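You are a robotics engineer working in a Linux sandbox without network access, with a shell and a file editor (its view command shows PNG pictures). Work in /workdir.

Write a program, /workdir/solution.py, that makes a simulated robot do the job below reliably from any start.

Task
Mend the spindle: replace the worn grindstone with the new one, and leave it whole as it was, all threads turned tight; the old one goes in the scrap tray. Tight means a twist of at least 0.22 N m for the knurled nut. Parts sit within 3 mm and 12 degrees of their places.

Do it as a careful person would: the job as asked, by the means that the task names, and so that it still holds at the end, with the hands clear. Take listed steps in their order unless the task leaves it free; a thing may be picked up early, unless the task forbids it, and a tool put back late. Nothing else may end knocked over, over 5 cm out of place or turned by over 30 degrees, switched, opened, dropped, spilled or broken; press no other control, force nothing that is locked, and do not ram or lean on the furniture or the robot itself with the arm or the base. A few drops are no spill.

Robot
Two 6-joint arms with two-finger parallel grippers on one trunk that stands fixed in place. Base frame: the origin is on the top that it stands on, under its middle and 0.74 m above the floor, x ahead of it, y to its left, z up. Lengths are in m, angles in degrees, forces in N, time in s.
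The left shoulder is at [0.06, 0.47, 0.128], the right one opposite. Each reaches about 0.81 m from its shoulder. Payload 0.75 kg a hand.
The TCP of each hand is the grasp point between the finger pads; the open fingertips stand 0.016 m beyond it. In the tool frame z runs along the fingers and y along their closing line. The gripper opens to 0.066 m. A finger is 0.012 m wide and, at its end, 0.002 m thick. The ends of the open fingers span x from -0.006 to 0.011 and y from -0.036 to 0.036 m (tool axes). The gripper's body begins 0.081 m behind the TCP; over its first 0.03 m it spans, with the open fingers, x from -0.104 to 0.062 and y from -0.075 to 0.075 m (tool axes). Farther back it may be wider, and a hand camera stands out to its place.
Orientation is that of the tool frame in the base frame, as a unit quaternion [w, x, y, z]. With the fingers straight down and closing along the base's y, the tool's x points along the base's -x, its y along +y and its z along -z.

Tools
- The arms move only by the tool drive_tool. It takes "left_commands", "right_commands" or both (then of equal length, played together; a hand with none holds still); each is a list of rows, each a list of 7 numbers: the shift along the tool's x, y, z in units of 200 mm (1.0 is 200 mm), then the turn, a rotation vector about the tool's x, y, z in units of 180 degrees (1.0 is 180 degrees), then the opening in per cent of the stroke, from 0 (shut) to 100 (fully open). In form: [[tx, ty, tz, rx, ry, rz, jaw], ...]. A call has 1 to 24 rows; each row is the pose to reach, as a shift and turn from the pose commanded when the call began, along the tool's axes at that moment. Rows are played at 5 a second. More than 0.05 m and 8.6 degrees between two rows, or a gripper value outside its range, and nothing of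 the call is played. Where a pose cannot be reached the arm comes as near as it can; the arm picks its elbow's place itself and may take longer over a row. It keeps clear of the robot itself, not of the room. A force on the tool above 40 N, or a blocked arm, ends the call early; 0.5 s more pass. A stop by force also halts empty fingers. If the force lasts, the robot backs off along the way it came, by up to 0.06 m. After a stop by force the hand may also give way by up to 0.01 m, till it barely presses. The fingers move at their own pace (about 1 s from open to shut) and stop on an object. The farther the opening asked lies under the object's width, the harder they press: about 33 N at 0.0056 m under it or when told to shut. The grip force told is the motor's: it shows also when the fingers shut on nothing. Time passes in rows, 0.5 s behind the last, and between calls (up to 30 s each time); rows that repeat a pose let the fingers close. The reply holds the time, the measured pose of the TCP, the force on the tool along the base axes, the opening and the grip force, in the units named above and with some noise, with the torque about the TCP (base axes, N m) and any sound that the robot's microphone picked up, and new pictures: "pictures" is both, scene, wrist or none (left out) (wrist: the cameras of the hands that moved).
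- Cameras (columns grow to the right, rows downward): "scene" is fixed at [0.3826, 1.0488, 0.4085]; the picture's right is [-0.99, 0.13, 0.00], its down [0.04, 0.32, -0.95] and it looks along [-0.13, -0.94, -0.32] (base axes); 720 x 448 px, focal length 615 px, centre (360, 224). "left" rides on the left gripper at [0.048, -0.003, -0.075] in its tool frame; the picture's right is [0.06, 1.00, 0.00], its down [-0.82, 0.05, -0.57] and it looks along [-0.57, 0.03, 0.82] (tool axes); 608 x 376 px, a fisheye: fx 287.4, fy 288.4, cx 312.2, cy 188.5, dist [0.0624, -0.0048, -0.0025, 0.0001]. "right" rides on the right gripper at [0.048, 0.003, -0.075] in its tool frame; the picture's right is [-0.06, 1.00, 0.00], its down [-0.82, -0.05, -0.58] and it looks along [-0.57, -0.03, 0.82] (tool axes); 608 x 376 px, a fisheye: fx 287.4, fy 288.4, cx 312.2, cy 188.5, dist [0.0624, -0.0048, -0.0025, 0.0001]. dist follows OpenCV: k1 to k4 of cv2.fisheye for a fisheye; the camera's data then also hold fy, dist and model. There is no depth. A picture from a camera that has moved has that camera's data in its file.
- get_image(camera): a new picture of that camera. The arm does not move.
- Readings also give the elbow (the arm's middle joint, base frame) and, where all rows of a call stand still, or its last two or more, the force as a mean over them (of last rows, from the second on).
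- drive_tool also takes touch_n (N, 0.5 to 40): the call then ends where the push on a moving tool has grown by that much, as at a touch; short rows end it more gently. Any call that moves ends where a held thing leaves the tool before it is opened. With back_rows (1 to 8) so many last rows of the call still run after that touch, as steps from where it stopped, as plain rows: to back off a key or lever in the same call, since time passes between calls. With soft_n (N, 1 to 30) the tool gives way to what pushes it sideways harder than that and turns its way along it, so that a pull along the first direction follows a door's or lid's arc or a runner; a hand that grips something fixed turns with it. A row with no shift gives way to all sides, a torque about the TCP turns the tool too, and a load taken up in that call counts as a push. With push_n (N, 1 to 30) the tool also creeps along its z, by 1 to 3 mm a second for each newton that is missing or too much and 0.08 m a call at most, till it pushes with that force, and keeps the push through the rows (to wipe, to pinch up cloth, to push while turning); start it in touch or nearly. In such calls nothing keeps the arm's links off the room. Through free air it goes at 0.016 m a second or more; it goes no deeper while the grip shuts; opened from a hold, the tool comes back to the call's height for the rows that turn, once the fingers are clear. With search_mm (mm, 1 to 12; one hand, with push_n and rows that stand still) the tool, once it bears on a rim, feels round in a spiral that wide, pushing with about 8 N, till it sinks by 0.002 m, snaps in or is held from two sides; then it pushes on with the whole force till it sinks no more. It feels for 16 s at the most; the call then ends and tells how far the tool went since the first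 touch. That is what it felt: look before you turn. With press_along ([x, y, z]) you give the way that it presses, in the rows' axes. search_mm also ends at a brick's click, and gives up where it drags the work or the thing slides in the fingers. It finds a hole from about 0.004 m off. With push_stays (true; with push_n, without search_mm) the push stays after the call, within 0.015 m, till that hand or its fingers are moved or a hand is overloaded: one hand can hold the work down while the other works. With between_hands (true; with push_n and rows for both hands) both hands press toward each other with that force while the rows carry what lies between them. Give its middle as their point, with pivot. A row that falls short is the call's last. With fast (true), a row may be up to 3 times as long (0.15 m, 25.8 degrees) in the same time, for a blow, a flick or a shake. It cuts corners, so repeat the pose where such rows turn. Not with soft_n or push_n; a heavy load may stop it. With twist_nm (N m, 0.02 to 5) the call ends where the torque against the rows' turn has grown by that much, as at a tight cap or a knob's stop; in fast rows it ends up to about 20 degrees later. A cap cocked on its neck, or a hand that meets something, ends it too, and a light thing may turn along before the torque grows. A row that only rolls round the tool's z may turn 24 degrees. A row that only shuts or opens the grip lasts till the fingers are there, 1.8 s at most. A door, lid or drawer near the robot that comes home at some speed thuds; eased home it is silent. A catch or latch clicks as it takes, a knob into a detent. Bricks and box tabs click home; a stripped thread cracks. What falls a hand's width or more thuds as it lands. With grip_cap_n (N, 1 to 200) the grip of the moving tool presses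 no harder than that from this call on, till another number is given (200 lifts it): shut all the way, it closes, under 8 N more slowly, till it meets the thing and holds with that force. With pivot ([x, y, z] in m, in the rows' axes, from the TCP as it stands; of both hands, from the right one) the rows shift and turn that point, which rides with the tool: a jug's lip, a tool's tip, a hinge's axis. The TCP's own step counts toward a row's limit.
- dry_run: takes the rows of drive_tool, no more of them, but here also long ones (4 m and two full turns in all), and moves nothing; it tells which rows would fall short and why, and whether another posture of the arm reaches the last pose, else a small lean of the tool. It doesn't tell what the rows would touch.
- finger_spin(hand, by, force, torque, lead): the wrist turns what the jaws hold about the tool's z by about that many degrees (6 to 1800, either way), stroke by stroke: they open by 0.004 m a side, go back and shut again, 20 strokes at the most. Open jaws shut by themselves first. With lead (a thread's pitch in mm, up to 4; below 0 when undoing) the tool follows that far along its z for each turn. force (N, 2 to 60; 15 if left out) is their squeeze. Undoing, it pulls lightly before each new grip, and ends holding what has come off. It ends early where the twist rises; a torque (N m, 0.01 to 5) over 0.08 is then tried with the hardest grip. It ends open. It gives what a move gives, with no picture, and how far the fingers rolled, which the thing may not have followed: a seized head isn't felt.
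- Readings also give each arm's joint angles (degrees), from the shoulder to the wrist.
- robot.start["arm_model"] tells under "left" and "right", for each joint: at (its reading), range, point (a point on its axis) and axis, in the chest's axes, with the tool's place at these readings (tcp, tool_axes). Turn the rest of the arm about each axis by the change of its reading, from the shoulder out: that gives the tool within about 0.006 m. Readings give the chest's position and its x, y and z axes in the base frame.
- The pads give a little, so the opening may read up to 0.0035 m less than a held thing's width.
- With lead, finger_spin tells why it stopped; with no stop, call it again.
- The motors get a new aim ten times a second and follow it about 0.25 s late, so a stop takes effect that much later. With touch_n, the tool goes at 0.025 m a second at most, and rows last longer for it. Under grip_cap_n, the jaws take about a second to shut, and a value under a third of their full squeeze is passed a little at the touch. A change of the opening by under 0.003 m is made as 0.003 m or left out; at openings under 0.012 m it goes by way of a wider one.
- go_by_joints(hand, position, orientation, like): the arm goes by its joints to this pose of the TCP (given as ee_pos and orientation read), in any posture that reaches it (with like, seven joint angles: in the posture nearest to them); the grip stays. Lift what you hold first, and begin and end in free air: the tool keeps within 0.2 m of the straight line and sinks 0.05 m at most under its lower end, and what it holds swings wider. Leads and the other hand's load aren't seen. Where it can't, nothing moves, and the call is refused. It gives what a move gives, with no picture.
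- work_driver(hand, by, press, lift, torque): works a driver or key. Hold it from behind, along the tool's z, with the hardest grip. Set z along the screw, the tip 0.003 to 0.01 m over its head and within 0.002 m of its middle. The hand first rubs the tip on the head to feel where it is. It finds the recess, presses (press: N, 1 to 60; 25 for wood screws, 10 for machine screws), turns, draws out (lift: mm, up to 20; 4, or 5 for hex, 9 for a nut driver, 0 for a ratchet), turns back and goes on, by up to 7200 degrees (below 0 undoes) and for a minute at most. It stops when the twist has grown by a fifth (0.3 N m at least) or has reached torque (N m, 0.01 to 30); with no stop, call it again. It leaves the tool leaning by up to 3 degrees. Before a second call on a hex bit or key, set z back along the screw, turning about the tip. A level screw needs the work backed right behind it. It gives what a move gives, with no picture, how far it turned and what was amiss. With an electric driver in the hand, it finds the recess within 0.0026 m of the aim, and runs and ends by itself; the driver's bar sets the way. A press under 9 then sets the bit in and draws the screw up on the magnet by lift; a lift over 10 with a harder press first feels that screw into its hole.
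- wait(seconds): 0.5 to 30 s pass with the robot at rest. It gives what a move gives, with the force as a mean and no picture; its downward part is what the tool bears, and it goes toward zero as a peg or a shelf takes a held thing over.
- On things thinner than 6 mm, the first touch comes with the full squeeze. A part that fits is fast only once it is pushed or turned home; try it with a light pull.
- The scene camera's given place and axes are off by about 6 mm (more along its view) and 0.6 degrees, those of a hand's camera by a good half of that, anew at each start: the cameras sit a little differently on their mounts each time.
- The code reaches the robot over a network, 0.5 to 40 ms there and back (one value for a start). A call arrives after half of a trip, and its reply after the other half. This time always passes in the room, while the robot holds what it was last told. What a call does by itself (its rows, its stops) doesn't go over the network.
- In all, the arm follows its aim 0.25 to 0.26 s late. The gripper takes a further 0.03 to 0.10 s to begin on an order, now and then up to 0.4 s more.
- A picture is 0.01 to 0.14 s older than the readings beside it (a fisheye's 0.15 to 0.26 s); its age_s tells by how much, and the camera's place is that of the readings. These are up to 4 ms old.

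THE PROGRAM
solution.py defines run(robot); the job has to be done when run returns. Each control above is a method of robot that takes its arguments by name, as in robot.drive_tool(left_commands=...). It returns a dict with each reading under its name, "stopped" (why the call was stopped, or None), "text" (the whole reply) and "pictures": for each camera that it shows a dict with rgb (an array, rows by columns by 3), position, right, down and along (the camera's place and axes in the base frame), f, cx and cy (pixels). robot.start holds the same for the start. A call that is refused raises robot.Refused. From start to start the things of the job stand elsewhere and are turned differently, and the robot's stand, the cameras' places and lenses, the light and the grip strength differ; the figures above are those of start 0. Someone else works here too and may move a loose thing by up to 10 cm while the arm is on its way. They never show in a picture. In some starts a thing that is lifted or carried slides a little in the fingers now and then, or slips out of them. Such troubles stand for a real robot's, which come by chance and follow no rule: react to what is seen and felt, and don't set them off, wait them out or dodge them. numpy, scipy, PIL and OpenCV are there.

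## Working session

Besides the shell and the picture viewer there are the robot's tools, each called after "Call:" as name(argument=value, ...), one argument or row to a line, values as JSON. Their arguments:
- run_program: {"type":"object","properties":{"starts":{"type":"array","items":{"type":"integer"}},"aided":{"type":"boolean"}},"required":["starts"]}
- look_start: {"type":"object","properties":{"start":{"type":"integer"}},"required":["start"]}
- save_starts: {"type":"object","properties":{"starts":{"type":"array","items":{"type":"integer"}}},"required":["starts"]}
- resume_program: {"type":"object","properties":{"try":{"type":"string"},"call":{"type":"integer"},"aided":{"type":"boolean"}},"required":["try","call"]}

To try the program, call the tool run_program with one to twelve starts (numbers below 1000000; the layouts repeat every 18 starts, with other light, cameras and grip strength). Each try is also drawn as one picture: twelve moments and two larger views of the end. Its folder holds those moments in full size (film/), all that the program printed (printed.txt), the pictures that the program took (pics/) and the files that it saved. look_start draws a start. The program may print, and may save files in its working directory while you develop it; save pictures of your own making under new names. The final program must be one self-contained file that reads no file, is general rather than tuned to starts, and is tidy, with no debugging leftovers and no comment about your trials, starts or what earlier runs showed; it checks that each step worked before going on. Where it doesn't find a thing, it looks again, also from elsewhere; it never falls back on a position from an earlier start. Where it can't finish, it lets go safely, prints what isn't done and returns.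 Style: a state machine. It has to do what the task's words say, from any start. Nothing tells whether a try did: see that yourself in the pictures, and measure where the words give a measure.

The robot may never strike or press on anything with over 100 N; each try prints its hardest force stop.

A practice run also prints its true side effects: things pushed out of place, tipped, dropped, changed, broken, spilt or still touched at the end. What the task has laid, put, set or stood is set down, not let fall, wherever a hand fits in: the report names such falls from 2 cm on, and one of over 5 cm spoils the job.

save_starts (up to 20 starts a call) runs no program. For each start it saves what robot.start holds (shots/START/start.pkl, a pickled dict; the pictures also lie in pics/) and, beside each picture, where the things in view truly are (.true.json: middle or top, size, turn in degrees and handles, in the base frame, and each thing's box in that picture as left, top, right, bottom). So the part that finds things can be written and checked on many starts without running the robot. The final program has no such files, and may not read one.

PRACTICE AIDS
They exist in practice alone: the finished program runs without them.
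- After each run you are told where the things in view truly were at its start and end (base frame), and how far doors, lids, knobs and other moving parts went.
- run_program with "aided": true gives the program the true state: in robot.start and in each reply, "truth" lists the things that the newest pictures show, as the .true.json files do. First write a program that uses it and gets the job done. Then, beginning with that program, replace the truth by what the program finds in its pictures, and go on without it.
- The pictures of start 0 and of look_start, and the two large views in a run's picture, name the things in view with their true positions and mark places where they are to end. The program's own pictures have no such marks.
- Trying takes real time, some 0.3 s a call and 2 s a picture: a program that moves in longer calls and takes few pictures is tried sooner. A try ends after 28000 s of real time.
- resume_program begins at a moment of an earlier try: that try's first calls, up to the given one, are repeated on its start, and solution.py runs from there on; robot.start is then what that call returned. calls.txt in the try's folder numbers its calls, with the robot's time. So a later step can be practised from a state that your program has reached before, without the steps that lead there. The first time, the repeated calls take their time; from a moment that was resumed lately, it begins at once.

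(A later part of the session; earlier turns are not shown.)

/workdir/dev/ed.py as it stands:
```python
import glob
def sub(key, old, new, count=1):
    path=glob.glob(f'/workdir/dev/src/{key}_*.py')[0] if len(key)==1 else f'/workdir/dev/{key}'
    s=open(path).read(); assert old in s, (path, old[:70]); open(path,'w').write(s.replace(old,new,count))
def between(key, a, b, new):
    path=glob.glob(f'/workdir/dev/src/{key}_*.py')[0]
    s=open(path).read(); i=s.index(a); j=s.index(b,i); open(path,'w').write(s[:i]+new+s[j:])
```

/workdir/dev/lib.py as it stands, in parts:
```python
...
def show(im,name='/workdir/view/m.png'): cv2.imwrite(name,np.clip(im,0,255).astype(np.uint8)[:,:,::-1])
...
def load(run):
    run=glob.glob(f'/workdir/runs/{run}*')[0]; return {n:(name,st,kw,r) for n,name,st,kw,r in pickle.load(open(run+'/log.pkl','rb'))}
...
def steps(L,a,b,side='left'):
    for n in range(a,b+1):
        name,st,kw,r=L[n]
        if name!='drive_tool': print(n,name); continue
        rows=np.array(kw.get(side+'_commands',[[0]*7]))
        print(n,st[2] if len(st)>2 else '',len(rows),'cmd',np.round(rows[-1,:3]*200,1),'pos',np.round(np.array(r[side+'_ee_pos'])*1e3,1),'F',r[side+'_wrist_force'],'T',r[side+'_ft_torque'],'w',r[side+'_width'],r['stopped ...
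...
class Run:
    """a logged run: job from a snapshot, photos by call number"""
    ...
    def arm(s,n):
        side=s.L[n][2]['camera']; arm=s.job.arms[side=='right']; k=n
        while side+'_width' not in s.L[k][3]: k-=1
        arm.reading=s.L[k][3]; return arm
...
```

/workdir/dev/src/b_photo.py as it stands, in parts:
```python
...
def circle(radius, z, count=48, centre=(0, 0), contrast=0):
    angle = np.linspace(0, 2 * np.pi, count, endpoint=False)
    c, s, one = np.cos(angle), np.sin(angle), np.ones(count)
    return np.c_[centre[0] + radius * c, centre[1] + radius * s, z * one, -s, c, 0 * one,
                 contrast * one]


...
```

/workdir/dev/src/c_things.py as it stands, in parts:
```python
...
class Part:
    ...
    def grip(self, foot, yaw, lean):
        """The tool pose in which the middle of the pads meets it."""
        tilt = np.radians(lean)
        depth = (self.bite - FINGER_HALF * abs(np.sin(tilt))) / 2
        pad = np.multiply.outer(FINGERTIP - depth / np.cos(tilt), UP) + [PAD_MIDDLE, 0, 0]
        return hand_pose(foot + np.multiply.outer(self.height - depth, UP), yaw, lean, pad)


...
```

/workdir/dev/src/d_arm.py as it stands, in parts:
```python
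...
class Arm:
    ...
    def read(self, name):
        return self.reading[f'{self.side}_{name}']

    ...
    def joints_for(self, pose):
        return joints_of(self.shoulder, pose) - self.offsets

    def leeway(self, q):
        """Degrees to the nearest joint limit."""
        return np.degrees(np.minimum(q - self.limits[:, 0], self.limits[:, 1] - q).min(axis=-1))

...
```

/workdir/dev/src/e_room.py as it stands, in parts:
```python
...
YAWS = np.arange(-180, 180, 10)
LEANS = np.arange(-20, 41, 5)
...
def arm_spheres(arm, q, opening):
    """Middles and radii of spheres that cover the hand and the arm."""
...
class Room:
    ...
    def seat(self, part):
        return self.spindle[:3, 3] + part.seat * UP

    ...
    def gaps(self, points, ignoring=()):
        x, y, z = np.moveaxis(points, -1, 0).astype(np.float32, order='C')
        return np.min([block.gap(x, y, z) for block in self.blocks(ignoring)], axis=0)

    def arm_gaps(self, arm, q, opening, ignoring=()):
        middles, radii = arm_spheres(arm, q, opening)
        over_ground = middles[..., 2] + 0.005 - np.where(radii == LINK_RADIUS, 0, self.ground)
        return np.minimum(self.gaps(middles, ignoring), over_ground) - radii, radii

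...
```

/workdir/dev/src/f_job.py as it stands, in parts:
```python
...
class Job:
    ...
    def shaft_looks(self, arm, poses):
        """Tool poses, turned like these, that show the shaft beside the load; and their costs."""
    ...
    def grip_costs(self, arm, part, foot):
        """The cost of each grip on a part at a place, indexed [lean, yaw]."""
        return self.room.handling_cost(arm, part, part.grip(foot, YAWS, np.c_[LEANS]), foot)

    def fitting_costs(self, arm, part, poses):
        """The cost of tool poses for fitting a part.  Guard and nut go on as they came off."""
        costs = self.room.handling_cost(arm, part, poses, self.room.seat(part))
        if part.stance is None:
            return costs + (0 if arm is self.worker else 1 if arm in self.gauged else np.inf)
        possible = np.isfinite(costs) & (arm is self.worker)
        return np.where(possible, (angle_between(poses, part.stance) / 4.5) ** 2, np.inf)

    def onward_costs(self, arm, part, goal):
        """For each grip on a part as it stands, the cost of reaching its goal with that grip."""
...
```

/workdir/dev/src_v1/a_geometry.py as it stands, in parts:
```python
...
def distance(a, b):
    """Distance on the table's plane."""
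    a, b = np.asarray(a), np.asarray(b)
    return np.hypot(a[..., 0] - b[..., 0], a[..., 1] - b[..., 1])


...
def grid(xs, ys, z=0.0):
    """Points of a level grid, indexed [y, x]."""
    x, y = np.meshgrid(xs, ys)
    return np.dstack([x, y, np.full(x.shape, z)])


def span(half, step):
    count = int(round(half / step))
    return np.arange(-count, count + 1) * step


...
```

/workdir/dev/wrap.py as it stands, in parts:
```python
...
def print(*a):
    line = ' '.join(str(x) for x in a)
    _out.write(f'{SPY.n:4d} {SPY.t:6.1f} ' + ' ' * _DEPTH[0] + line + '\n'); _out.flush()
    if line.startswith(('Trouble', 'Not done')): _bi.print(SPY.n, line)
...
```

```bash
cd /workdir; grep -v fit_part runs/028_start29/out.txt | sed -n '/new_in/,$p' | head -120 | cut -c1-200;  grep choose_stroke runs/028_start29/out.txt
```

```text
 235  305.6 new_in 
 235  305.6  bring new stone spindle
 235  305.6   take new stone spindle
 235  305.6    choose_grip new stone spindle = (right, -30, 35) 
 235  305.6    take_hold right new stone -30 35
 236  308.2     travel . left (300.0,420.0,325.0) y-0/l-0 = None miss (1.0,-0.4,-0.1)
 237  312.8     travel . right (50.1,-134.3,85.5) y-30/l35 = None miss (2.3,-3.1,-3.5)
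 238  312.8     spot . new stone (44.9,-131.3,0.0) 0.12 = True (30.1,-114.1,3.2) err(1.1,-0.1,3.2) tilt 0 yaw -49.0
 241  315.9     settle right (35.2,-117.0,48.8) y-30/l35 = None miss (-0.1,-0.3,2.3) 0.3deg
 242  315.9     spot . new stone (30.1,-114.1,3.2) 0.03 = True (30.7,-114.7,3.6) err(1.7,-0.7,3.6) tilt 0 yaw -49.0
 249  321.1     lower right (35.8,-117.6,25.1) y-30/l35 5 = False miss (0.2,1.1,-0.5) F [-0.3, -4.2, 1.4]
 251  322.4     check_hold right new stone = . hold (-7.4,-0.3,19.3) w 0.0573 err(2.3,-0.9,5.0) tilt 0 yaw -49.0
 251  322.4    = True w 0.0573 hold (-7.4,-0.3,19.3)
 252  323.8   = right 
 252  323.8   fit_on right
 252  323.8   = False 
 252  323.8   park right spindle
 252  323.8    choose_spot right spindle = (240.0,-280.0,0.0)@130 
 253  330.2 Trouble while trying to fit the new stone: the right arm did not get there: out of reach
 253  330.2 recover 
 254  331.1 new_in 
 254  331.1  bring new stone spindle
 254  331.1   take new stone spindle
 254  331.1   = right 
 254  331.1   fit_on right
 254  331.1   = False 
 254  331.1   park right spindle
 254  331.1    choose_spot right spindle = (240.0,-280.0,0.0)@130 
 257  346.1    travel . right (236.7,-276.3,48.1) y130/l35 = None miss (-0.9,2.1,0.5)
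 258  346.1    check_hold right new stone = . hold (-6.1,1.5,20.1) w 0.0573 err(-0.5,-3.0,3.5) tilt 1 yaw 110.0
 258  346.1    set_down right (240.0,-280.0,0.0)@130
 266  352.2     lower right (237.1,-273.9,2.0) y130/l35 5 = True miss (0.4,0.5,21.7) F [1.7, -0.7, 4.0]
 268  354.8    let_go right table = None 
 268  354.8   take new stone spindle
 268  354.8    choose_grip new stone spindle = (right, 130, 20) 
 268  354.8    take_hold right new stone 130 20
 269  356.2     travel . right (237.5,-275.7,90.6) y130/l20 = None miss (1.1,1.1,0.2)
 270  356.2     spot . new stone (240.6,-279.4,3.7) 0.12 = True (240.1,-279.0,1.8) err(0.1,-3.0,1.8) tilt 0 yaw 110.0
 273  359.5     settle right (237.0,-275.2,48.7) y130/l20 = None miss (-0.2,-0.1,1.5) 0.1deg
 274  359.5     spot . new stone (240.1,-279.0,1.8) 0.03 = True (239.8,-279.2,2.2) err(-0.2,-3.2,2.2) tilt 0 yaw 110.0
 280  364.0     lower right (236.7,-275.5,25.1) y130/l20 5 = False miss (-0.4,-0.2,0.7) F [-0.4, 1.4, 2.0]
 282  365.6     check_hold right new stone = . hold (-3.4,1.6,22.0) w 0.0573 err(-0.7,-3.2,3.4) tilt 0 yaw 111.0
 282  365.6    = True w 0.0573 hold (-3.4,1.6,22.0)
 283  367.1   = right 
 283  367.1   fit_on right
 283  367.1   = False 
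 283  367.1   park right spindle
 283  367.1    choose_spot right spindle = (200.0,-260.0,0.0)@120 
 284  372.9    travel . right (199.2,-255.5,49.8) y120/l20 = None miss (1.2,0.7,4.3)
 285  372.9    check_hold right new stone = . hold (-3.0,1.8,22.1) w 0.0573 err(-0.6,-3.4,3.2) tilt 1 yaw 101.0
 285  372.9    set_down right (200.0,-260.0,0.0)@120
 293  378.8     lower right (199.1,-255.0,3.8) y120/l20 5 = True miss (0.2,-0.1,21.6) F [-0.7, 1.5, 8.7]
 295  381.5    let_go right table = None 
 295  381.5   take new stone spindle
 295  381.5    choose_grip new stone spindle = (right, 120, 20) 
 295  381.5    take_hold right new stone 120 20
 296  382.6     travel . right (197.8,-256.0,90.5) y120/l20 = None miss (1.1,-1.1,1.0)
 297  382.6     spot . new stone (200.2,-260.2,3.6) 0.12 = True (200.6,-259.9,1.5) err(-0.4,-2.9,1.5) tilt 0 yaw 101.0
 300  385.9     settle right (198.2,-255.7,48.4) y120/l20 = None miss (-0.4,0.2,0.0) 0.3deg
 301  385.9     spot . new stone (200.6,-259.9,1.5) 0.03 = True (200.4,-260.2,1.1) err(-0.6,-3.2,1.1) tilt 0 yaw 101.0
 307  390.5     lower right (197.9,-256.0,24.0) y120/l20 5 = False miss (-0.0,0.3,0.7) F [-1.7, 0.1, 2.1]
 309  391.6     check_hold right new stone = . hold (-3.4,1.9,20.7) w 0.0573 err(-0.2,-2.8,3.2) tilt 0 yaw 100.0
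 309  391.6    = True w 0.0573 hold (-3.4,1.9,20.7)
 310  393.1   = right 
 310  393.1   fit_on right
 310  393.1   = False 
 310  393.1   park right spindle
 310  393.1    choose_spot right spindle = (160.0,-280.0,0.0)@90 
 311  399.6    travel . right (161.9,-276.1,48.6) y90/l20 = None miss (1.7,4.4,2.7)
 312  399.6    check_hold right new stone = . hold (-2.8,1.1,20.9) w 0.0573 err(-0.5,-3.1,2.7) tilt 1 yaw 70.0
 312  399.6    set_down right (160.0,-280.0,0.0)@90
 320  405.8     lower right (161.1,-275.4,2.6) y90/l20 5 = True miss (0.5,1.1,21.0) F [0.8, 2.9, 6.2]
 322  408.4    let_go right table = None 
 322  408.4 Trouble while trying to fit the new stone: no hand gets the new stone to the spindle
 322  408.4 recover 
 322  408.4 new_in 
 322  408.4  bring new stone spindle
 322  408.4   take new stone spindle
 322  408.4    choose_grip new stone spindle = (right, 90, 20) 
 322  408.4    take_hold right new stone 90 20
 323  409.6     travel . right (160.5,-274.0,89.9) y90/l20 = None miss (0.6,-0.3,1.1)
 324  409.6     spot . new stone (160.5,-278.9,3.0) 0.12 = True (160.6,-278.6,1.6) err(-0.4,-2.6,1.6) tilt 0 yaw 71.0
 327  412.7     settle right (160.6,-273.7,48.5) y90/l20 = None miss (-0.3,-0.2,0.5) 0.2deg
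 328  412.7     spot . new stone (160.6,-278.6,1.6) 0.03 = True (160.7,-278.9,1.1) err(-0.3,-2.9,1.1) tilt 0 yaw 71.0
 334  417.1     lower right (160.7,-274.1,24.0) y90/l20 5 = False miss (0.3,-0.2,1.2) F [0.0, 0.6, 2.2]
 336  418.7     check_hold right new stone = . hold (-3.7,1.1,22.4) w 0.0573 err(-0.9,-2.6,2.8) tilt 0 yaw 71.0
 336  418.7    = True w 0.0573 hold (-3.7,1.1,22.4)
 337  420.2   = right 
 337  420.2   fit_on right
 337  420.2   = False 
 337  420.2   park right spindle
 337  420.2    choose_spot right spindle = (200.0,-260.0,0.0)@120 
 338  426.4    travel . right (198.8,-255.9,50.3) y120/l20 = None miss (1.5,1.2,3.8)
 339  426.4    check_hold right new stone = . hold (-3.6,1.9,22.4) w 0.0573 err(-0.9,-2.9,3.7) tilt 1 yaw 100.0
 339  426.4    set_down right (200.0,-260.0,0.0)@120
 347  432.4     lower right (199.4,-255.4,4.3) y120/l20 5 = True miss (0.1,-0.3,21.4) F [-2.5, -0.2, 9.0]
 349  435.0    let_go right table = None 
 349  435.0   take new stone spindle
 349  435.0    choose_grip new stone spindle = (right, 120, 20) 
 349  435.0    take_hold right new stone 120 20
 350  436.2     travel . right (197.7,-256.1,90.3) y120/l20 = None miss (0.7,-0.7,-0.9)
 351  436.2     spot . new stone (200.2,-260.3,3.4) 0.12 = True (200.6,-260.2,1.7) err(-0.4,-3.2,1.7) tilt 0 yaw 100.0
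 354  439.4     settle right (198.1,-255.9,48.5) y120/l20 = None miss (-0.4,-0.2,-0.0) 0.2deg
 355  439.4     spot . new stone (200.6,-260.2,1.7) 0.03 = True (200.4,-260.8,0.9) err(-0.6,-3.8,0.9) tilt 0 yaw 100.0
 361  443.9     lower right (198.0,-256.6,23.8) y120/l20 5 = False miss (-1.1,-1.2,1.0) F [0.0, -1.3, 2.4]
 363  445.0     check_hold right new stone = . hold (-2.9,1.7,21.4) w 0.057 err(0.1,-2.7,2.9) tilt 0 yaw 102.0
 363  445.0    = True w 0.057 hold (-2.9,1.7,21.4)
 364  446.6   = right 
 364  446.6   fit_on right
 364  446.6   = False 
 364  446.6   park right spindle
 364  446.6    choose_spot right spindle = (160.0,-280.0,0.0)@90 
 365  452.9    travel . right (161.8,-275.4,49.0) y90/l20 = None miss (2.6,5.1,2.3)
 366  452.9    check_hold right new stone = . hold (-2.5,1.1,20.8) w 0.057 err(-0.6,-2.9,2.9) tilt 1 yaw 72.0
 366  452.9    set_down right (160.0,-280.0,0.0)@90
 375  459.8     lower right (161.2,-275.2,2.4) y90/l20 5 = True miss (0.3,0.1,21.2) F [-1.2, -1.2, 14.7]
 377  462.4    let_go right table = None 
 377  462.4   take new stone spindle
 377  462.4    choose_grip new stone spindle = (right, 90, 20) 
 377  462.4    take_hold right new stone 90 20
  29   59.1  choose_stroke  = None left gauged ['right', 'left'] stroke (np.int64(-180), np.int64(100)) lean 0  spindle (174.3,108.9,0.0)@-135 err(-2.7,2.9,0.0) tilt 0 yaw -135.0 tray (382.9,338.1,0.0)@48 leaflet (427.7,30.2,0.0)@-136 spots 571 offs [ 0.32 -1.36  1.04 -0.5   0.11 -1.31] offs_r [-1.05 -1.7   0.94  3.47 -0.85  0.86]
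```

```bash
cd /workdir; cat > /tmp/a.py <<'E'
exec(open('/workdir/dev/lib.py').read())
R=Run('028_start29','new_in'); j=R.job; r=j.room; p=j.new
np.set_printoptions(precision=1)
print(LEANS)
for a in j.arms: print(a.side,j.onward_costs(a,p,'spindle').min(axis=1))
p.place='hand'
im=np.full((800,480,3),255,np.uint8); px=lambda q:(int(q[0]*800),int((0.5-q[1])*800))
pts=grid(np.arange(0,.6,.02),span(.5,.02)).reshape(-1,3); g=r.gaps(pts)
for q,gg in zip(pts,g):
    if gg<=0: cv2.circle(im,px(q),6,(0,0,0),-1); continue
    bare=(distance(r.spots,q)<0.001).any()
    if abs(q[1])<0.25 and q[0]<0.36 and gg>0.035:
        c=[j.grip_costs(a,p,q).min(axis=1) for a in j.arms]
        both=np.isfinite(c[0]).any() and np.isfinite(c[1]).any()
        if both: print(q[:2]*100,'bare' if bare else 'not',round(float(gg),3),[(LEANS[np.argmin(x)],round(x.min(),1)) for x in c])
        if both: cv2.circle(im,px(q),7,(255,0,0),2)
    if bare: cv2.circle(im,px(q),3,(0,160,0) if gg>p.radius+0.025 else (200,200,0),-1)
show(im)
E
python3 /tmp/a.py | sed 's/np.[a-z]*64//g'
```

```text
[-20 -15 -10  -5   0   5  10  15  20  25  30  35  40]
left [4.3 3.3 2.7 2.3 2.2 2.  2.  2.2 2.4 2.8 3.4 4.1 5.1]
right [7.8 inf inf inf inf inf inf inf 6.1 6.8 inf inf inf]
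[14. -8.] bare 0.073 [((30), (8.1)), ((25), (3.9))]
[14. -4.] bare 0.054 [((-20), (9.1)), ((30), (6.1))]
[14. -2.] not 0.037 [((-20), (9.0)), ((35), (7.1))]
[12.  0.] not 0.037 [((-20), (10.7)), ((40), (12.3))]
```

View /workdir/view/m.png

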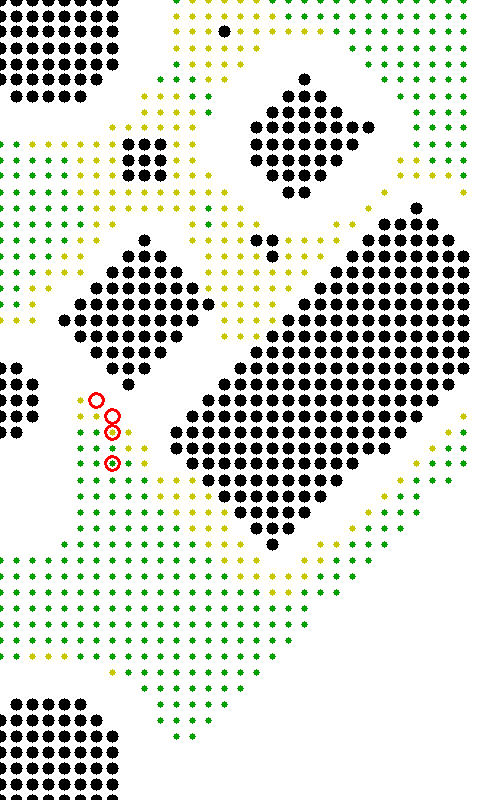

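View /workdir/runs/028_start29/film.png

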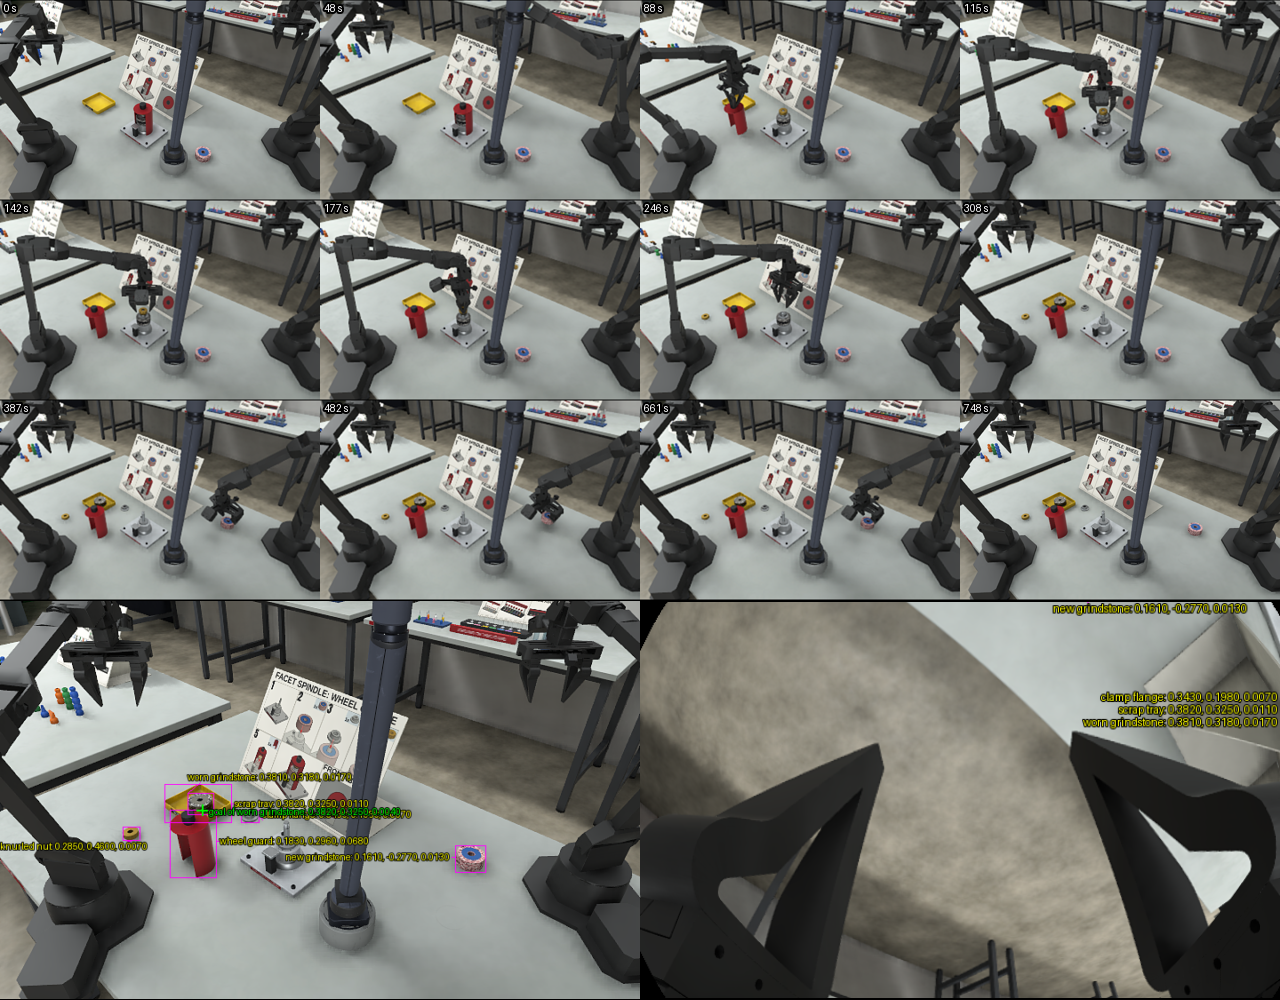

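```bash
cd /workdir; cat > /tmp/a.py <<'E'
exec(open('/workdir/dev/lib.py').read())
R=Run('028_start29','new_in'); j=R.job; r=j.room; p=j.new; a=j.arms[1]
np.set_printoptions(precision=1)
p.place='hand'; a.load=p
for lean in (-20,15,20,25,30,35,40):
    g=p.grip(r.seat(p),YAWS,lean); c=j.fitting_costs(a,p,g); lk=j.shaft_looks(a,g)[1]; q=a.joints_for(g)
    gaps=r.arm_gaps(a,q,0.066,[p])[0]
    print(lean,[(YAWS[k],round(c[k],1),lk[k],round(a.leeway(q[k]),1),round(gaps[k].min()*1e3)) for k in range(36) if np.isfinite(c[k])])
    k=np.argmax(a.leeway(q)); print('   best leeway',YAWS[k],a.leeway(q[k]),gaps[k].min(),gaps[k].argmin())
E
python3 /tmp/a.py | sed 's/np.[a-z]*[36][24]//g'; grep -n "leaflet" runs/0*_start11/printed.txt runs/0*_start29/printed.txt | head -3; python3 -c "
import json,glob
for f in glob.glob('/workdir/shots/11/pics/*.true.json')+glob.glob('/workdir/shots/101/pics/*.true.json')+glob.glob('/workdir/shots/119/pics/*.true.json'):
    print(f,[ (t['name'],t.get('centre'),t.get('yaw')) for t in json.load(open(f))['things'] if t['name'] in ('leaflet','new grindstone')])"
```

```text
-20 [((120), (8.0), array([inf, inf, inf, inf]), (1.6), 1), ((130), (7.8), array([inf, inf, inf, inf]), (2.4), 1)]
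   best leeway 150 3.352194489666246 -0.00035051344335079206 0
15 []
   best leeway -30 2.136019162926563 -0.00010509876906871808 4
20 [((-60), (6.4), array([inf, inf, inf, inf]), (2.0), 1), ((-50), (6.1), array([inf, 0.6, inf, 0.8]), (2.8), 0)]
   best leeway -30 3.813016915730924 -0.0005639949291944505 4
25 [((-70), (6.8), array([0.6, inf, 1. , inf]), (2.0), 0)]
   best leeway -30 5.451888908625875 -0.0011207656413316728 4
30 []
   best leeway -30 7.033319149390057 -0.0017308750599622728 4
35 []
   best leeway -30 8.538052021688875 -0.0023509123772382737 4
40 []
   best leeway -30 9.946999723890208 -0.002933965012431145 4
/workdir/shots/11/pics/000_scene.true.json [('new grindstone', [0.029, -0.114, 0.013], -49.0), ('leaflet', [0.435, 0.031, 0.133], -138.0)]
/workdir/shots/11/pics/000_right.true.json [('new grindstone', [0.029, -0.114, 0.013], -49.0), ('leaflet', [0.435, 0.031, 0.133], -138.0)]
/workdir/shots/11/pics/000_left.true.json [('new grindstone', [0.029, -0.114, 0.013], -49.0), ('leaflet', [0.435, 0.031, 0.133], -138.0)]
/workdir/shots/101/pics/000_scene.true.json [('new grindstone', [0.029, -0.114, 0.013], -49.0), ('leaflet', [0.435, 0.031, 0.133], -138.0)]
/workdir/shots/101/pics/000_right.true.json [('new grindstone', [0.029, -0.114, 0.013], -49.0), ('leaflet', [0.435, 0.031, 0.133], -138.0)]
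/workdir/shots/101/pics/000_left.true.json [('new grindstone', [0.029, -0.114, 0.013], -49.0), ('leaflet', [0.435, 0.031, 0.133], -138.0)]
/workdir/shots/119/pics/000_scene.true.json [('new grindstone', [0.029, -0.114, 0.013], -49.0), ('leaflet', [0.435, 0.031, 0.133], -138.0)]
/workdir/shots/119/pics/000_right.true.json [('new grindstone', [0.029, -0.114, 0.013], -49.0), ('leaflet', [0.435, 0.031, 0.133], -138.0)]
/workdir/shots/119/pics/000_left.true.json [('new grindstone', [0.029, -0.114, 0.013], -49.0), ('leaflet', [0.435, 0.031, 0.133], -138.0)]
```

```bash
cd /workdir; python3 - <<'E'
import sys; sys.path.insert(0,'/workdir/dev')
from ed import *
sub('e',"middles, radii = arm_spheres(arm, q, opening)","middles, radii = arm_spheres(arm, q + arm.offsets, opening)")
E
python3 /tmp/a.py | sed 's/np.[a-z]*[36][24]//g'; grep -v fit_part runs/028_start27/out.txt | sed -n '/guard_on/,$p' | sed -n 14,50p | cut -c1-200
cat > /tmp/b.py <<'E'
exec(open('/workdir/dev/lib.py').read())
L=load('028_start27'); steps(L,527,620)
E
python3 /tmp/b.py | cut -c1-150
```

```text
-20 [((120), (5.8), array([inf, inf, inf, inf]), (1.6), 8), ((130), (5.4), array([inf, inf, inf, inf]), (2.4), 8)]
   best leeway 150 3.352194489666246 0.008348257333040237 0
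15 []
   best leeway -30 2.136019162926563 0.008089647680521011 0
20 [((-60), (3.9), array([inf, inf, inf, inf]), (2.0), 8), ((-50), (3.5), array([inf, 0.6, inf, 0.8]), (2.8), 8), ((-40), (3.3), array([inf, 0.2, inf, 0.5]), (3.4), 8)]
   best leeway -30 3.813016915730924 0.008348257333040237 0
25 [((-70), (4.3), array([0.7, inf, 1. , inf]), (2.0), 9), ((-60), (3.8), array([0.3, 0.9, 0.7, 1. ]), (3.3), 9), ((-50), (3.4), array([inf, 0.2, inf, 0.5]), (4.3), 9), ((-40), (3.3), array([inf, 0.1, inf, 0.5]), (5.0), 9)]
   best leeway -30 5.451888908625875 0.008550935477018356 0
30 [((-70), (4.4), array([1.9, inf, 2.4, inf]), (3.1), 9), ((-60), (4.0), array([1.4, 0.4, 1.9, 0.6]), (4.6), 9), ((-50), (3.8), array([inf, 0.2, inf, 0.6]), (5.8), 9), ((-40), (3.7), array([inf, 0.8, inf, 1.3]), (6.6), 9), ((-30), (4.0), array([inf, 1.5, inf, 2. ]), (7.0), 9)]
   best leeway -30 7.033319149390057 0.008696154743432999 0
35 [((-80), (5.6), array([inf, inf, inf, inf]), (2.0), 9), ((-70), (5.1), array([inf, inf, inf, 1.3]), (4.1), 9), ((-60), (4.9), array([inf, 0.5, inf, 1. ]), (5.9), 9), ((-50), (5.0), array([2.7, 1.4, 3.7, 2.2]), (7.2), 9), ((-40), (4.9), array([inf, 2.9, inf, 3.9]), (8.1), 9), ((-30), (4.8), array([inf, inf, inf, inf]), (8.5), 9)]
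   best leeway -30 8.538052021688875 0.008782790094614029 0
40 [((-80), (6.5), array([inf, inf, inf, inf]), (2.8), 9), ((-70), (6.3), array([inf, 1.2, inf, 1.4]), (5.2), 8), ((-60), (6.6), array([inf, 1.7, inf, 2.6]), (7.1), 6), ((-50), (6.9), array([inf, inf, inf, inf]), (8.5), 7), ((-40), (6.8), array([inf, inf, inf, inf]), (9.5), 6), ((-30), (6.5), array([inf, inf, inf, inf]), (9.9), 6)]
   best leeway -30 9.946999723890208 0.005817533873399443 17
 513  725.2     spot . guard (338.1,100.0,2.6) 0.03 = True (338.1,99.7,1.0) err(-1.9,0.7,1.0) tilt 0 yaw 0.0
 520  730.5     lower left (336.6,95.8,139.2) y-110/l10 5 = False miss (-0.3,-0.5,1.1) F [0.8, -0.9, 0.9]
 522  731.8     check_hold left guard = . hold (-20.3,0.1,135.3) w 0.0247 err(-1.7,0.7,3.1) tilt 0 yaw 0.0
 522  731.8    = True w 0.0247 hold (-20.3,0.1,135.3)
 523  733.3   = left 
 523  733.3   fit_on left
 525  738.3    travel . left (153.0,101.0,273.4) y-24/l10 = None miss (5.6,-11.7,-0.2)
 526  738.3    check_hold left guard = . hold (-20.6,0.3,135.6) w 0.0247 err(-0.6,2.7,3.0) tilt 2 yaw 85.0
 526  738.3    slide_on left (152.8,100.9,151.2) y-24/l10
 535  745.7     settle left (152.8,100.9,258.7) y-24/l10 = None miss (0.0,0.1,0.6) 0.3deg
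 545  753.0     lower left (152.8,100.9,139.2) y-24/l10 5 = True miss (1.4,-0.4,92.8) F [-1.5, 2.8, -1.4]
 547  754.4     lower left (152.8,100.9,139.2) y-24/l10 9 = True miss (1.4,-0.4,92.8) F [0.4, 2.8, -0.9]
 547  754.4    = False 
 549  757.1    travel . left (152.8,100.9,273.7) y-24/l10 = None miss (-1.5,-1.4,1.3)
 550  757.1    check_hold left guard = . hold (-22.7,0.3,139.3) w 0.0247 err(-4.1,3.1,4.9) tilt 3 yaw 82.0
 550  757.1    slide_on left (153.4,101.5,155.3) y-24/l10
 562  766.7     settle left (153.4,101.5,262.8) y-24/l10 = None miss (-0.7,-1.0,1.0) 0.3deg
 572  774.0     lower left (153.4,101.5,143.3) y-24/l10 5 = True miss (2.6,0.4,87.8) F [0.9, -1.3, 0.7]
 574  775.5     lower left (153.4,101.5,143.3) y-24/l10 9 = True miss (1.6,0.8,88.1) F [-1.0, 2.0, -3.0]
 574  775.5    = False 
 576  778.1    travel . left (151.6,101.5,277.8) y-24/l10 = None miss (1.2,-0.9,1.8)
 577  778.1    check_hold left guard = . hold (-22.0,0.3,141.4) w 0.0247 err(-3.3,2.9,2.5) tilt 2 yaw 81.0
 577  778.1    slide_on left (153.2,102.8,157.2) y-24/l10
 580  780.5     settle left (153.2,102.8,264.7) y-24/l10 = None miss (-0.3,-0.6,-0.8) 0.3deg
 610  802.6     lower left (153.2,102.8,145.2) y-24/l10 5 = True miss (0.4,-1.3,12.0) F [-1.2, -0.9, 7.9]
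 618  808.4      ** stopped: None heard: snap
 619  809.1     press left (153.2,102.8,157.2) y-24/l10 35 = True miss (-0.4,-1.2,-1.8) F [12.1, 14.9, 12.6, 15.0, 19.3, 20.4, 19.4, 0.7]
 619  809.1    = True 
 619  809.1   = True 
 619  809.1  = left 
 621  811.8  let_go left spindle = None 
 622  811.8  track . guard = True (148.5,102.2,17.2) err(-1.5,2.2,5.2) tilt 0 yaw 81.0
 622  811.8 check 
 622  811.8  face_guard 
 622  811.8   look_at None (148.5,102.2,67.2) 32 50.33
 624  816.6    travel . left (183.9,163.4,237.5) y-120/l-10 = None miss (-1.6,0.7,2.1)
 625  816.6   = . 
527 steer 2 cmd [5.6 7.6 4.3] pos [151.7  93.5 268.9] F [2.9, -8.6, 2.4] T [0.21, -0.02, -0.04] w 0.0247 
528 steer 1 cmd [1.1 3.3 6.4] pos [150.1  97.3 262.5] F [2.5, -9.4, 2.3] T [0.16, 0.0, -0.03] w 0.0247 
529 steer 1 cmd [-1.   1.   4.8] pos [149.9  99.7 258.4] F [3.0, -9.0, 1.8] T [0.2, 0.02, -0.02] w 0.0247 
530 steer 1 cmd [-0.9 -2.5 -6.5] pos [149.7  99.9 268.9] F [-2.9, 7.1, -6.1] T [-0.14, -0.13, 0.04] w 0.0247 
531 steer 2 cmd [-3.4  0.3  9.4] pos [150.6  97.7 265.4] F [0.7, 0.1, 1.1] T [0.15, 0.08, 0.0] w 0.0247 
532 steer 1 cmd [0.9 1.7 2.9] pos [151.   97.7 258.1] F [1.3, -4.5, 1.5] T [0.15, 0.1, -0.02] w 0.0247 
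533 steer 2 cmd [  3.2  -0.9 -10.8] pos [150.5  98.2 260.6] F [-0.8, 1.1, -5.3] T [-0.15, -0.09, 0.0] w 0.0247 
534 steer 1 cmd [-0.1  0.6  3.2] pos [150.6  98.  259.5] F [2.5, -8.9, 1.9] T [0.17, 0.0, -0.06] w 0.0247 
535 steer 1 cmd [-0.3  0.2  2.6] pos [150.4  98.5 257.9] F [2.8, -8.8, 2.7] T [0.16, 0.01, -0.05] w 0.0247 
536 steer 1 cmd [-0.9 -0.   3.9] pos [150.6  97.8 255.4] F [2.9, -9.9, 2.0] T [0.19, 0.03, -0.01] w 0.0247 
537 steer 1 cmd [-0.5  0.5  4. ] pos [150.2  98.1 251. ] F [2.1, -8.8, 2.3] T [0.15, 0.1, -0.04] w 0.0247 
538 steer 1 cmd [-1.5  0.9  3.9] pos [150.4  99.2 246.9] F [2.7, -8.8, 0.7] T [0.15, 0.1, -0.04] w 0.0247 
539 steer 1 cmd [-2.9 -1.5  8.2] pos [150.8  99.7 243. ] F [1.2, -3.3, 1.2] T [0.14, 0.09, -0.03] w 0.0247 
540 steer 1 cmd [-0.2 -1.6  3.9] pos [150.8  99.7 239.6] F [1.3, -4.6, 1.4] T [0.19, -0.02, -0.06] w 0.0247 
541 steer 1 cmd [-0.8 -1.1  3.9] pos [150.6  98.8 236.1] F [0.6, -3.4, 1.3] T [0.18, 0.0, -0.01] w 0.0247 
542 steer 1 cmd [-0.7 -0.4  4. ] pos [149.9  98.8 232.3] F [1.5, -1.5, 0.2] T [0.22, -0.01, -0.03] w 0.0247 
543 steer 1 cmd [-1.2 -0.1  3.8] pos [150.3  98.1 231. ] F [1.2, -2.4, 3.4] T [0.16, -0.08, 0.0] w 0.0247 
544 steer 1 cmd [-0.7  0.3  3.9] pos [151.9  97.6 230.6] F [3.4, -3.9, 10.4] T [0.35, 0.07, -0.01] w 0.0247 
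545 <genexpr> 1 cmd [ 0.6 -0.2 -3.5] pos [151.6  98.  230.6] F [-1.5, 2.8, -1.4] T [-0.26, -0.14, 0.08] w 0.0247 
546 steer 1 cmd [ 1.2 -0.7  4.6] pos [151.5  98.  230.5] F [1.9, 0.0, 7.9] T [0.08, 0.07, -0.01] w 0.0247 
547 <genexpr> 1 cmd [-1.2  0.7 -4.5] pos [151.5  98.  230.6] F [0.4, 2.8, -0.9] T [-0.03, -0.18, 0.03] w 0.0247 
548 move 4 cmd [  9.6  -2.  -42.3] pos [150.7  98.5 267.6] F [-2.3, 5.5, -5.7] T [-0.12, -0.16, 0.03] w 0.0247 
549 travel 3 cmd [ 1.3 -0.3 -4.5] pos [149.   97.  273.6] F [-2.6, 7.0, -6.7] T [-0.22, 0.0, -0.02] w 0.0247 
550 get_image
551 steer 1 cmd [-1.8  5.5  0.5] pos [151.   97.9 272.6] F [2.0, -4.6, 1.3] T [0.04, 0.06, -0.04] w 0.0247 
552 steer 1 cmd [-0.3  0.4  5.7] pos [151.6  97.7 263.9] F [2.2, -8.1, 1.7] T [0.18, 0.0, 0.0] w 0.0247 
553 steer 1 cmd [0.2 0.8 2.9] pos [151.3  97.4 259.1] F [2.7, -8.6, 2.5] T [0.21, -0.02, -0.04] w 0.0247 
554 steer 2 cmd [  2.7   1.  -13.1] pos [151.  101.1 269.4] F [-0.7, -1.1, -5.8] T [-0.22, -0.03, 0.02] w 0.0247 
555 steer 2 cmd [-3.9 -2.1 11.1] pos [152.6  98.6 265.6] F [2.4, -3.9, 1.9] T [0.12, 0.04, -0.04] w 0.0247 
556 steer 1 cmd [ 2.6 -1.8  4.7] pos [149.5  98.5 263.6] F [1.7, -3.2, 1.2] T [0.14, -0.06, 0.0] w 0.0247 
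557 steer 2 cmd [ -0.7   1.5 -10.4] pos [152.2 100.4 271.4] F [-2.5, 6.1, -6.2] T [-0.15, -0.12, 0.02] w 0.0247 
558 steer 1 cmd [-0.2 -1.5  8.9] pos [152.5  99.3 266.5] F [-0.2, -2.7, 2.0] T [0.15, 0.12, -0.06] w 0.0247 
559 steer 1 cmd [2.  0.6 0.7] pos [149.6  99.4 260.4] F [2.9, -8.4, 1.6] T [0.13, 0.09, -0.05] w 0.0247 
560 steer 1 cmd [-1.9 -0.9 -8.6] pos [150.6 100.  271.7] F [-2.4, 7.2, -7.1] T [-0.16, -0.11, 0.04] w 0.0247 
561 steer 1 cmd [-2.1 -0.   8.5] pos [150.2  99.3 265.9] F [0.5, -1.3, 1.5] T [0.18, -0.05, -0.04] w 0.0247 
562 steer 1 cmd [-1.6  0.1  4.2] pos [150.3  98.  262.4] F [1.0, -2.1, 1.5] T [0.17, -0.02, -0.06] w 0.0247 
563 steer 1 cmd [ 0.4  2.7 -0.4] pos [150.8  98.4 254.7] F [3.3, -7.2, 1.3] T [0.16, 0.12, -0.03] w 0.0247 
564 steer 1 cmd [-0.8  0.5  3.9] pos [152.   98.6 249.2] F [2.6, -9.4, 1.9] T [0.17, 0.04, -0.03] w 0.0247 
565 steer 1 cmd [ 0.7 -0.6  4.1] pos [150.7  99.2 244.4] F [2.9, -8.8, 1.7] T [0.18, -0.01, -0.02] w 0.0247 
566 steer 1 cmd [-1.7  0.5  3.9] pos [151.1  99.4 242.8] F [2.1, -6.5, 0.3] T [0.05, 0.09, -0.06] w 0.0247 
567 steer 1 cmd [-0.8 -0.3  3.9] pos [151.4  98.9 238.7] F [1.4, -7.3, 0.9] T [0.18, 0.02, 0.0] w 0.0247 
568 steer 1 cmd [-0.4 -0.   4. ] pos [151.3  98.7 233.9] F [2.8, -7.6, 1.3] T [0.15, 0.04, -0.01] w 0.0247 
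569 steer 1 cmd [-0.4  0.1  4. ] pos [150.9  99.1 232.5] F [2.1, -5.7, 1.2] T [0.19, -0.02, -0.05] w 0.0247 
570 steer 1 cmd [-0.8 -0.   3.9] pos [150.8  99.9 230.7] F [2.5, -7.2, 5.7] T [0.28, 0.03, -0.05] w 0.0247 
571 steer 1 cmd [-2.9 -1.3  8.3] pos [153.2  99.4 229.7] F [2.5, -4.4, 11.7] T [0.23, 0.15, -0.07] w 0.0247 
572 <genexpr> 1 cmd [ 2.2  1.1 -6.2] pos [153.3  99.4 229.7] F [0.9, -1.3, 0.7] T [-0.15, -0.19, -0.02] w 0.0247 
573 steer 1 cmd [ 2.4 -2.1  4.7] pos [153.1  99.4 229.6] F [3.6, -1.2, 8.7] T [-0.12, -0.02, -0.03] w 0.0247 
574 <genexpr> 1 cmd [-2.3  2.1 -4.6] pos [152.3  99.8 230. ] F [-1.0, 2.0, -3.0] T [-0.17, -0.15, 0.07] w 0.0247 
575 move 4 cmd [  9.8  -1.4 -46.9] pos [150.6 103.7 273.7] F [-2.2, 6.0, -7.0] T [-0.12, -0.13, 0.03] w 0.0247 
576 travel 3 cmd [-0.  -4.8 -2.4] pos [150.6  98.1 278.1] F [-2.0, 6.8, -6.2] T [-0.18, -0.09, 0.05] w 0.0247 
577 get_image
578 steer 1 cmd [-0.3  4.5  2.7] pos [151.1  98.5 275.2] F [2.2, -6.3, 2.5] T [0.17, 0.0, -0.02] w 0.0247 
579 steer 1 cmd [-0.7  1.4  6.3] pos [151.1  98.6 265.6] F [3.3, -8.5, 2.4] T [0.16, 0.0, 0.0] w 0.0247 
580 steer 1 cmd [0.1 1.2 2.7] pos [150.5  99.7 262.5] F [2.2, -8.3, 1.8] T [0.19, 0.0, -0.05] w 0.0247 
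581 steer 1 cmd [-0.9  0.6  3.9] pos [151.5 100.1 258. ] F [3.1, -8.7, 2.3] T [0.14, 0.04, -0.03] w 0.0247 
582 steer 1 cmd [ 1.3 -1.2  4.4] pos [149.7  99.6 253.8] F [2.6, -8.6, 0.9] T [0.18, 0.05, -0.03] w 0.0247 
583 steer 1 cmd [-2.9  2.1  3.4] pos [151.8 101.6 250.2] F [2.2, -8.7, 2.0] T [0.17, 0.02, 0.02] w 0.0247 
584 steer 1 cmd [ 1.1 -2.4  4.4] pos [151.1 100.8 245.5] F [4.1, -8.8, 1.1] T [0.17, -0.03, -0.02] w 0.0247 
585 steer 1 cmd [-0.7 -0.5  3.9] pos [149.4 100.2 242.2] F [3.3, -8.2, 1.6] T [0.17, -0.01, -0.04] w 0.0247 
586 steer 1 cmd [-3.3  1.7  3.3] pos [149.8  99.7 239. ] F [2.3, -8.3, 1.5] T [0.2, 0.01, -0.03] w 0.0247 
587 steer 1 cmd [-1.3  0.8  3.8] pos [149.9 100.  234.2] F [1.2, -8.0, 1.1] T [0.18, 0.01, -0.02] w 0.0247 
588 steer 1 cmd [-1.3  0.5  3.8] pos [151.4 100.7 230.5] F [2.8, -9.2, 0.9] T [0.18, 0.0, -0.05] w 0.0247 
589 steer 1 cmd [ 1.2 -1.6  4.4] pos [150.1 100.3 226.3] F [3.3, -7.9, 0.9] T [0.18, 0.02, -0.03] w 0.0247 
590 steer 1 cmd [-1.2  0.2  3.8] pos [149.8 100.9 222.5] F [2.2, -7.2, 0.7] T [0.16, 0.05, -0.02] w 0.0247 
591 steer 1 cmd [-3.3 -0.8  8.2] pos [150.7  99.8 220. ] F [1.0, -3.7, 0.2] T [0.16, 0.11, -0.03] w 0.0247 
592 steer 1 cmd [-0.6  0.4  4. ] pos [149.9  99.9 217.8] F [0.8, -2.4, 1.4] T [0.19, 0.02, -0.03] w 0.0247 
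593 steer 1 cmd [-1.2  0.6  3.8] pos [150.2 100.5 212.9] F [0.7, -2.2, 1.8] T [0.12, 0.11, -0.06] w 0.0247 
594 steer 1 cmd [-1.1  0.   3.9] pos [150.3 100.6 208.7] F [1.1, -2.9, 0.4] T [0.14, 0.15, -0.03] w 0.0247 
595 steer 1 cmd [-1.1 -0.1  3.9] pos [150.2 100.9 206.8] F [0.1, -1.3, 2.0] T [0.15, 0.09, -0.03] w 0.0247 
596 steer 1 cmd [-1.2 -0.3  3.8] pos [150.9  99.3 203.3] F [0.6, -0.9, 1.3] T [0.13, 0.09, -0.04] w 0.0247 
597 steer 1 cmd [ 1.4  1.2 -0.4] pos [150.6  99.9 198.7] F [3.1, -4.5, 0.4] T [0.11, 0.09, -0.01] w 0.0247 
598 steer 1 cmd [-1.5  0.9  3.5] pos [150.4 100.8 192.8] F [2.1, -7.1, -0.1] T [0.2, -0.01, -0.05] w 0.0247 
599 steer 1 cmd [-1.7 -1.3  8.7] pos [150.7 101.  188.5] F [0.7, -2.9, 0.3] T [0.12, 0.06, -0.03] w 0.0247 
600 steer 1 cmd [-0.9 -0.5  3.9] pos [150.2 100.  186.5] F [0.4, -1.4, 0.8] T [0.15, 0.08, -0.03] w 0.0247 
601 steer 1 cmd [-0.9  0.4  3.9] pos [150.2 100.1 182.9] F [0.1, -1.6, 0.5] T [0.18, 0.11, 0.03] w 0.0247 
602 steer 1 cmd [-0.9  0.3  3.9] pos [150.6 101.1 179.4] F [0.7, -1.9, 1.7] T [0.15, 0.11, -0.02] w 0.0247 
603 steer 1 cmd [-1.8  0.   3.5] pos [151.3 100.2 175. ] F [-0.4, -0.3, 0.6] T [0.2, -0.03, -0.02] w 0.0247 
604 steer 1 cmd [-0.2 -0.1  4. ] pos [150.1 100.6 171.7] F [1.0, -1.3, 1.2] T [0.18, -0.02, -0.06] w 0.0247 
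605 steer 1 cmd [-1.2  0.   3.8] pos [149.1  99.9 167. ] F [0.8, -2.6, 0.4] T [0.15, 0.11, -0.03] w 0.0247 
606 steer 1 cmd [-2.3  1.4  3.7] pos [149.   99.7 165.6] F [0.5, -1.4, 1.9] T [0.1, 0.18, -0.01] w 0.0247 
607 steer 1 cmd [-1.7  1.   3.8] pos [149.5  99.6 159.9] F [-1.1, -1.4, 0.8] T [0.0, 0.29, 0.01] w 0.0247 
608 steer 1 cmd [-1.3  0.9  3.8] pos [150.2  99.2 156.1] F [-0.3, -2.2, 2.4] T [-0.06, 0.26, -0.01] w 0.0247 
609 steer 1 cmd [-0.6  1.   3.9] pos [150.8  99.1 155.8] F [-0.1, -4.7, 13.1] T [0.25, 0.17, -0.1] w 0.0247 
610 <genexpr> 1 cmd [ 0.6 -1.  -3.7] pos [150.8  99.1 155.8] F [-1.2, -0.9, 7.9] T [-0.22, 0.01, 0.06] w 0.0247 
611 steer 1 cmd [0.3 0.9 2.1] pos [150.8  99.1 155.8] F [-0.8, -1.1, 6.4] T [-0.38, -0.04, 0.02] w 0.0247 
612 steer 1 cmd [0.3 0.9 2.1] pos [150.8  99.2 155.8] F [1.2, -6.1, 12.1] T [-0.01, 0.04, -0.04] w 0.0247 
613 steer 1 cmd [0.2 0.8 2.1] pos [150.7  99.7 155.5] F [1.4, -7.7, 14.9] T [-0.03, 0.0, -0.04] w 0.0247 
614 steer 1 cmd [0.  0.5 2. ] pos [150.2 100.4 155.6] F [-0.3, -2.3, 12.6] T [-0.31, -0.07, 0.01] w 0.0247 
615 steer 1 cmd [-0.6  0.1  1.9] pos [150.2 100.5 155.5] F [0.1, -3.6, 15.0] T [-0.05, -0.02, -0.05] w 0.0247 
616 steer 1 cmd [-0.6  0.   1.9] pos [150.2 100.5 155.4] F [0.5, -2.2, 19.3] T [0.15, 0.03, -0.03] w 0.0247 
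617 steer 1 cmd [-0.6  0.   1.9] pos [150.3 100.8 154.7] F [-2.2, 2.9, 20.4] T [-0.23, 0.05, 0.02] w 0.0247 
618 steer 1 cmd [-0.6 -0.2  1.9] pos [150.1  99.2 153.9] F [-1.3, -3.5, 19.4] T [0.15, 0.06, -0.05] w 0.0247 
619 slide_on 1 cmd [  1.7  -2.8 -15.9] pos [150.   99.2 154. ] F [-1.9, -1.2, 0.7] T [-0.37, -0.01, 0.1] w 0.0247 
620 let_go 2 cmd [0. 0. 0.] pos [152.3 101.5 153.5] F [-1.3, 2.2, -1.1] T [-0.18, 0.0, 0.07] w 0.0476 
```

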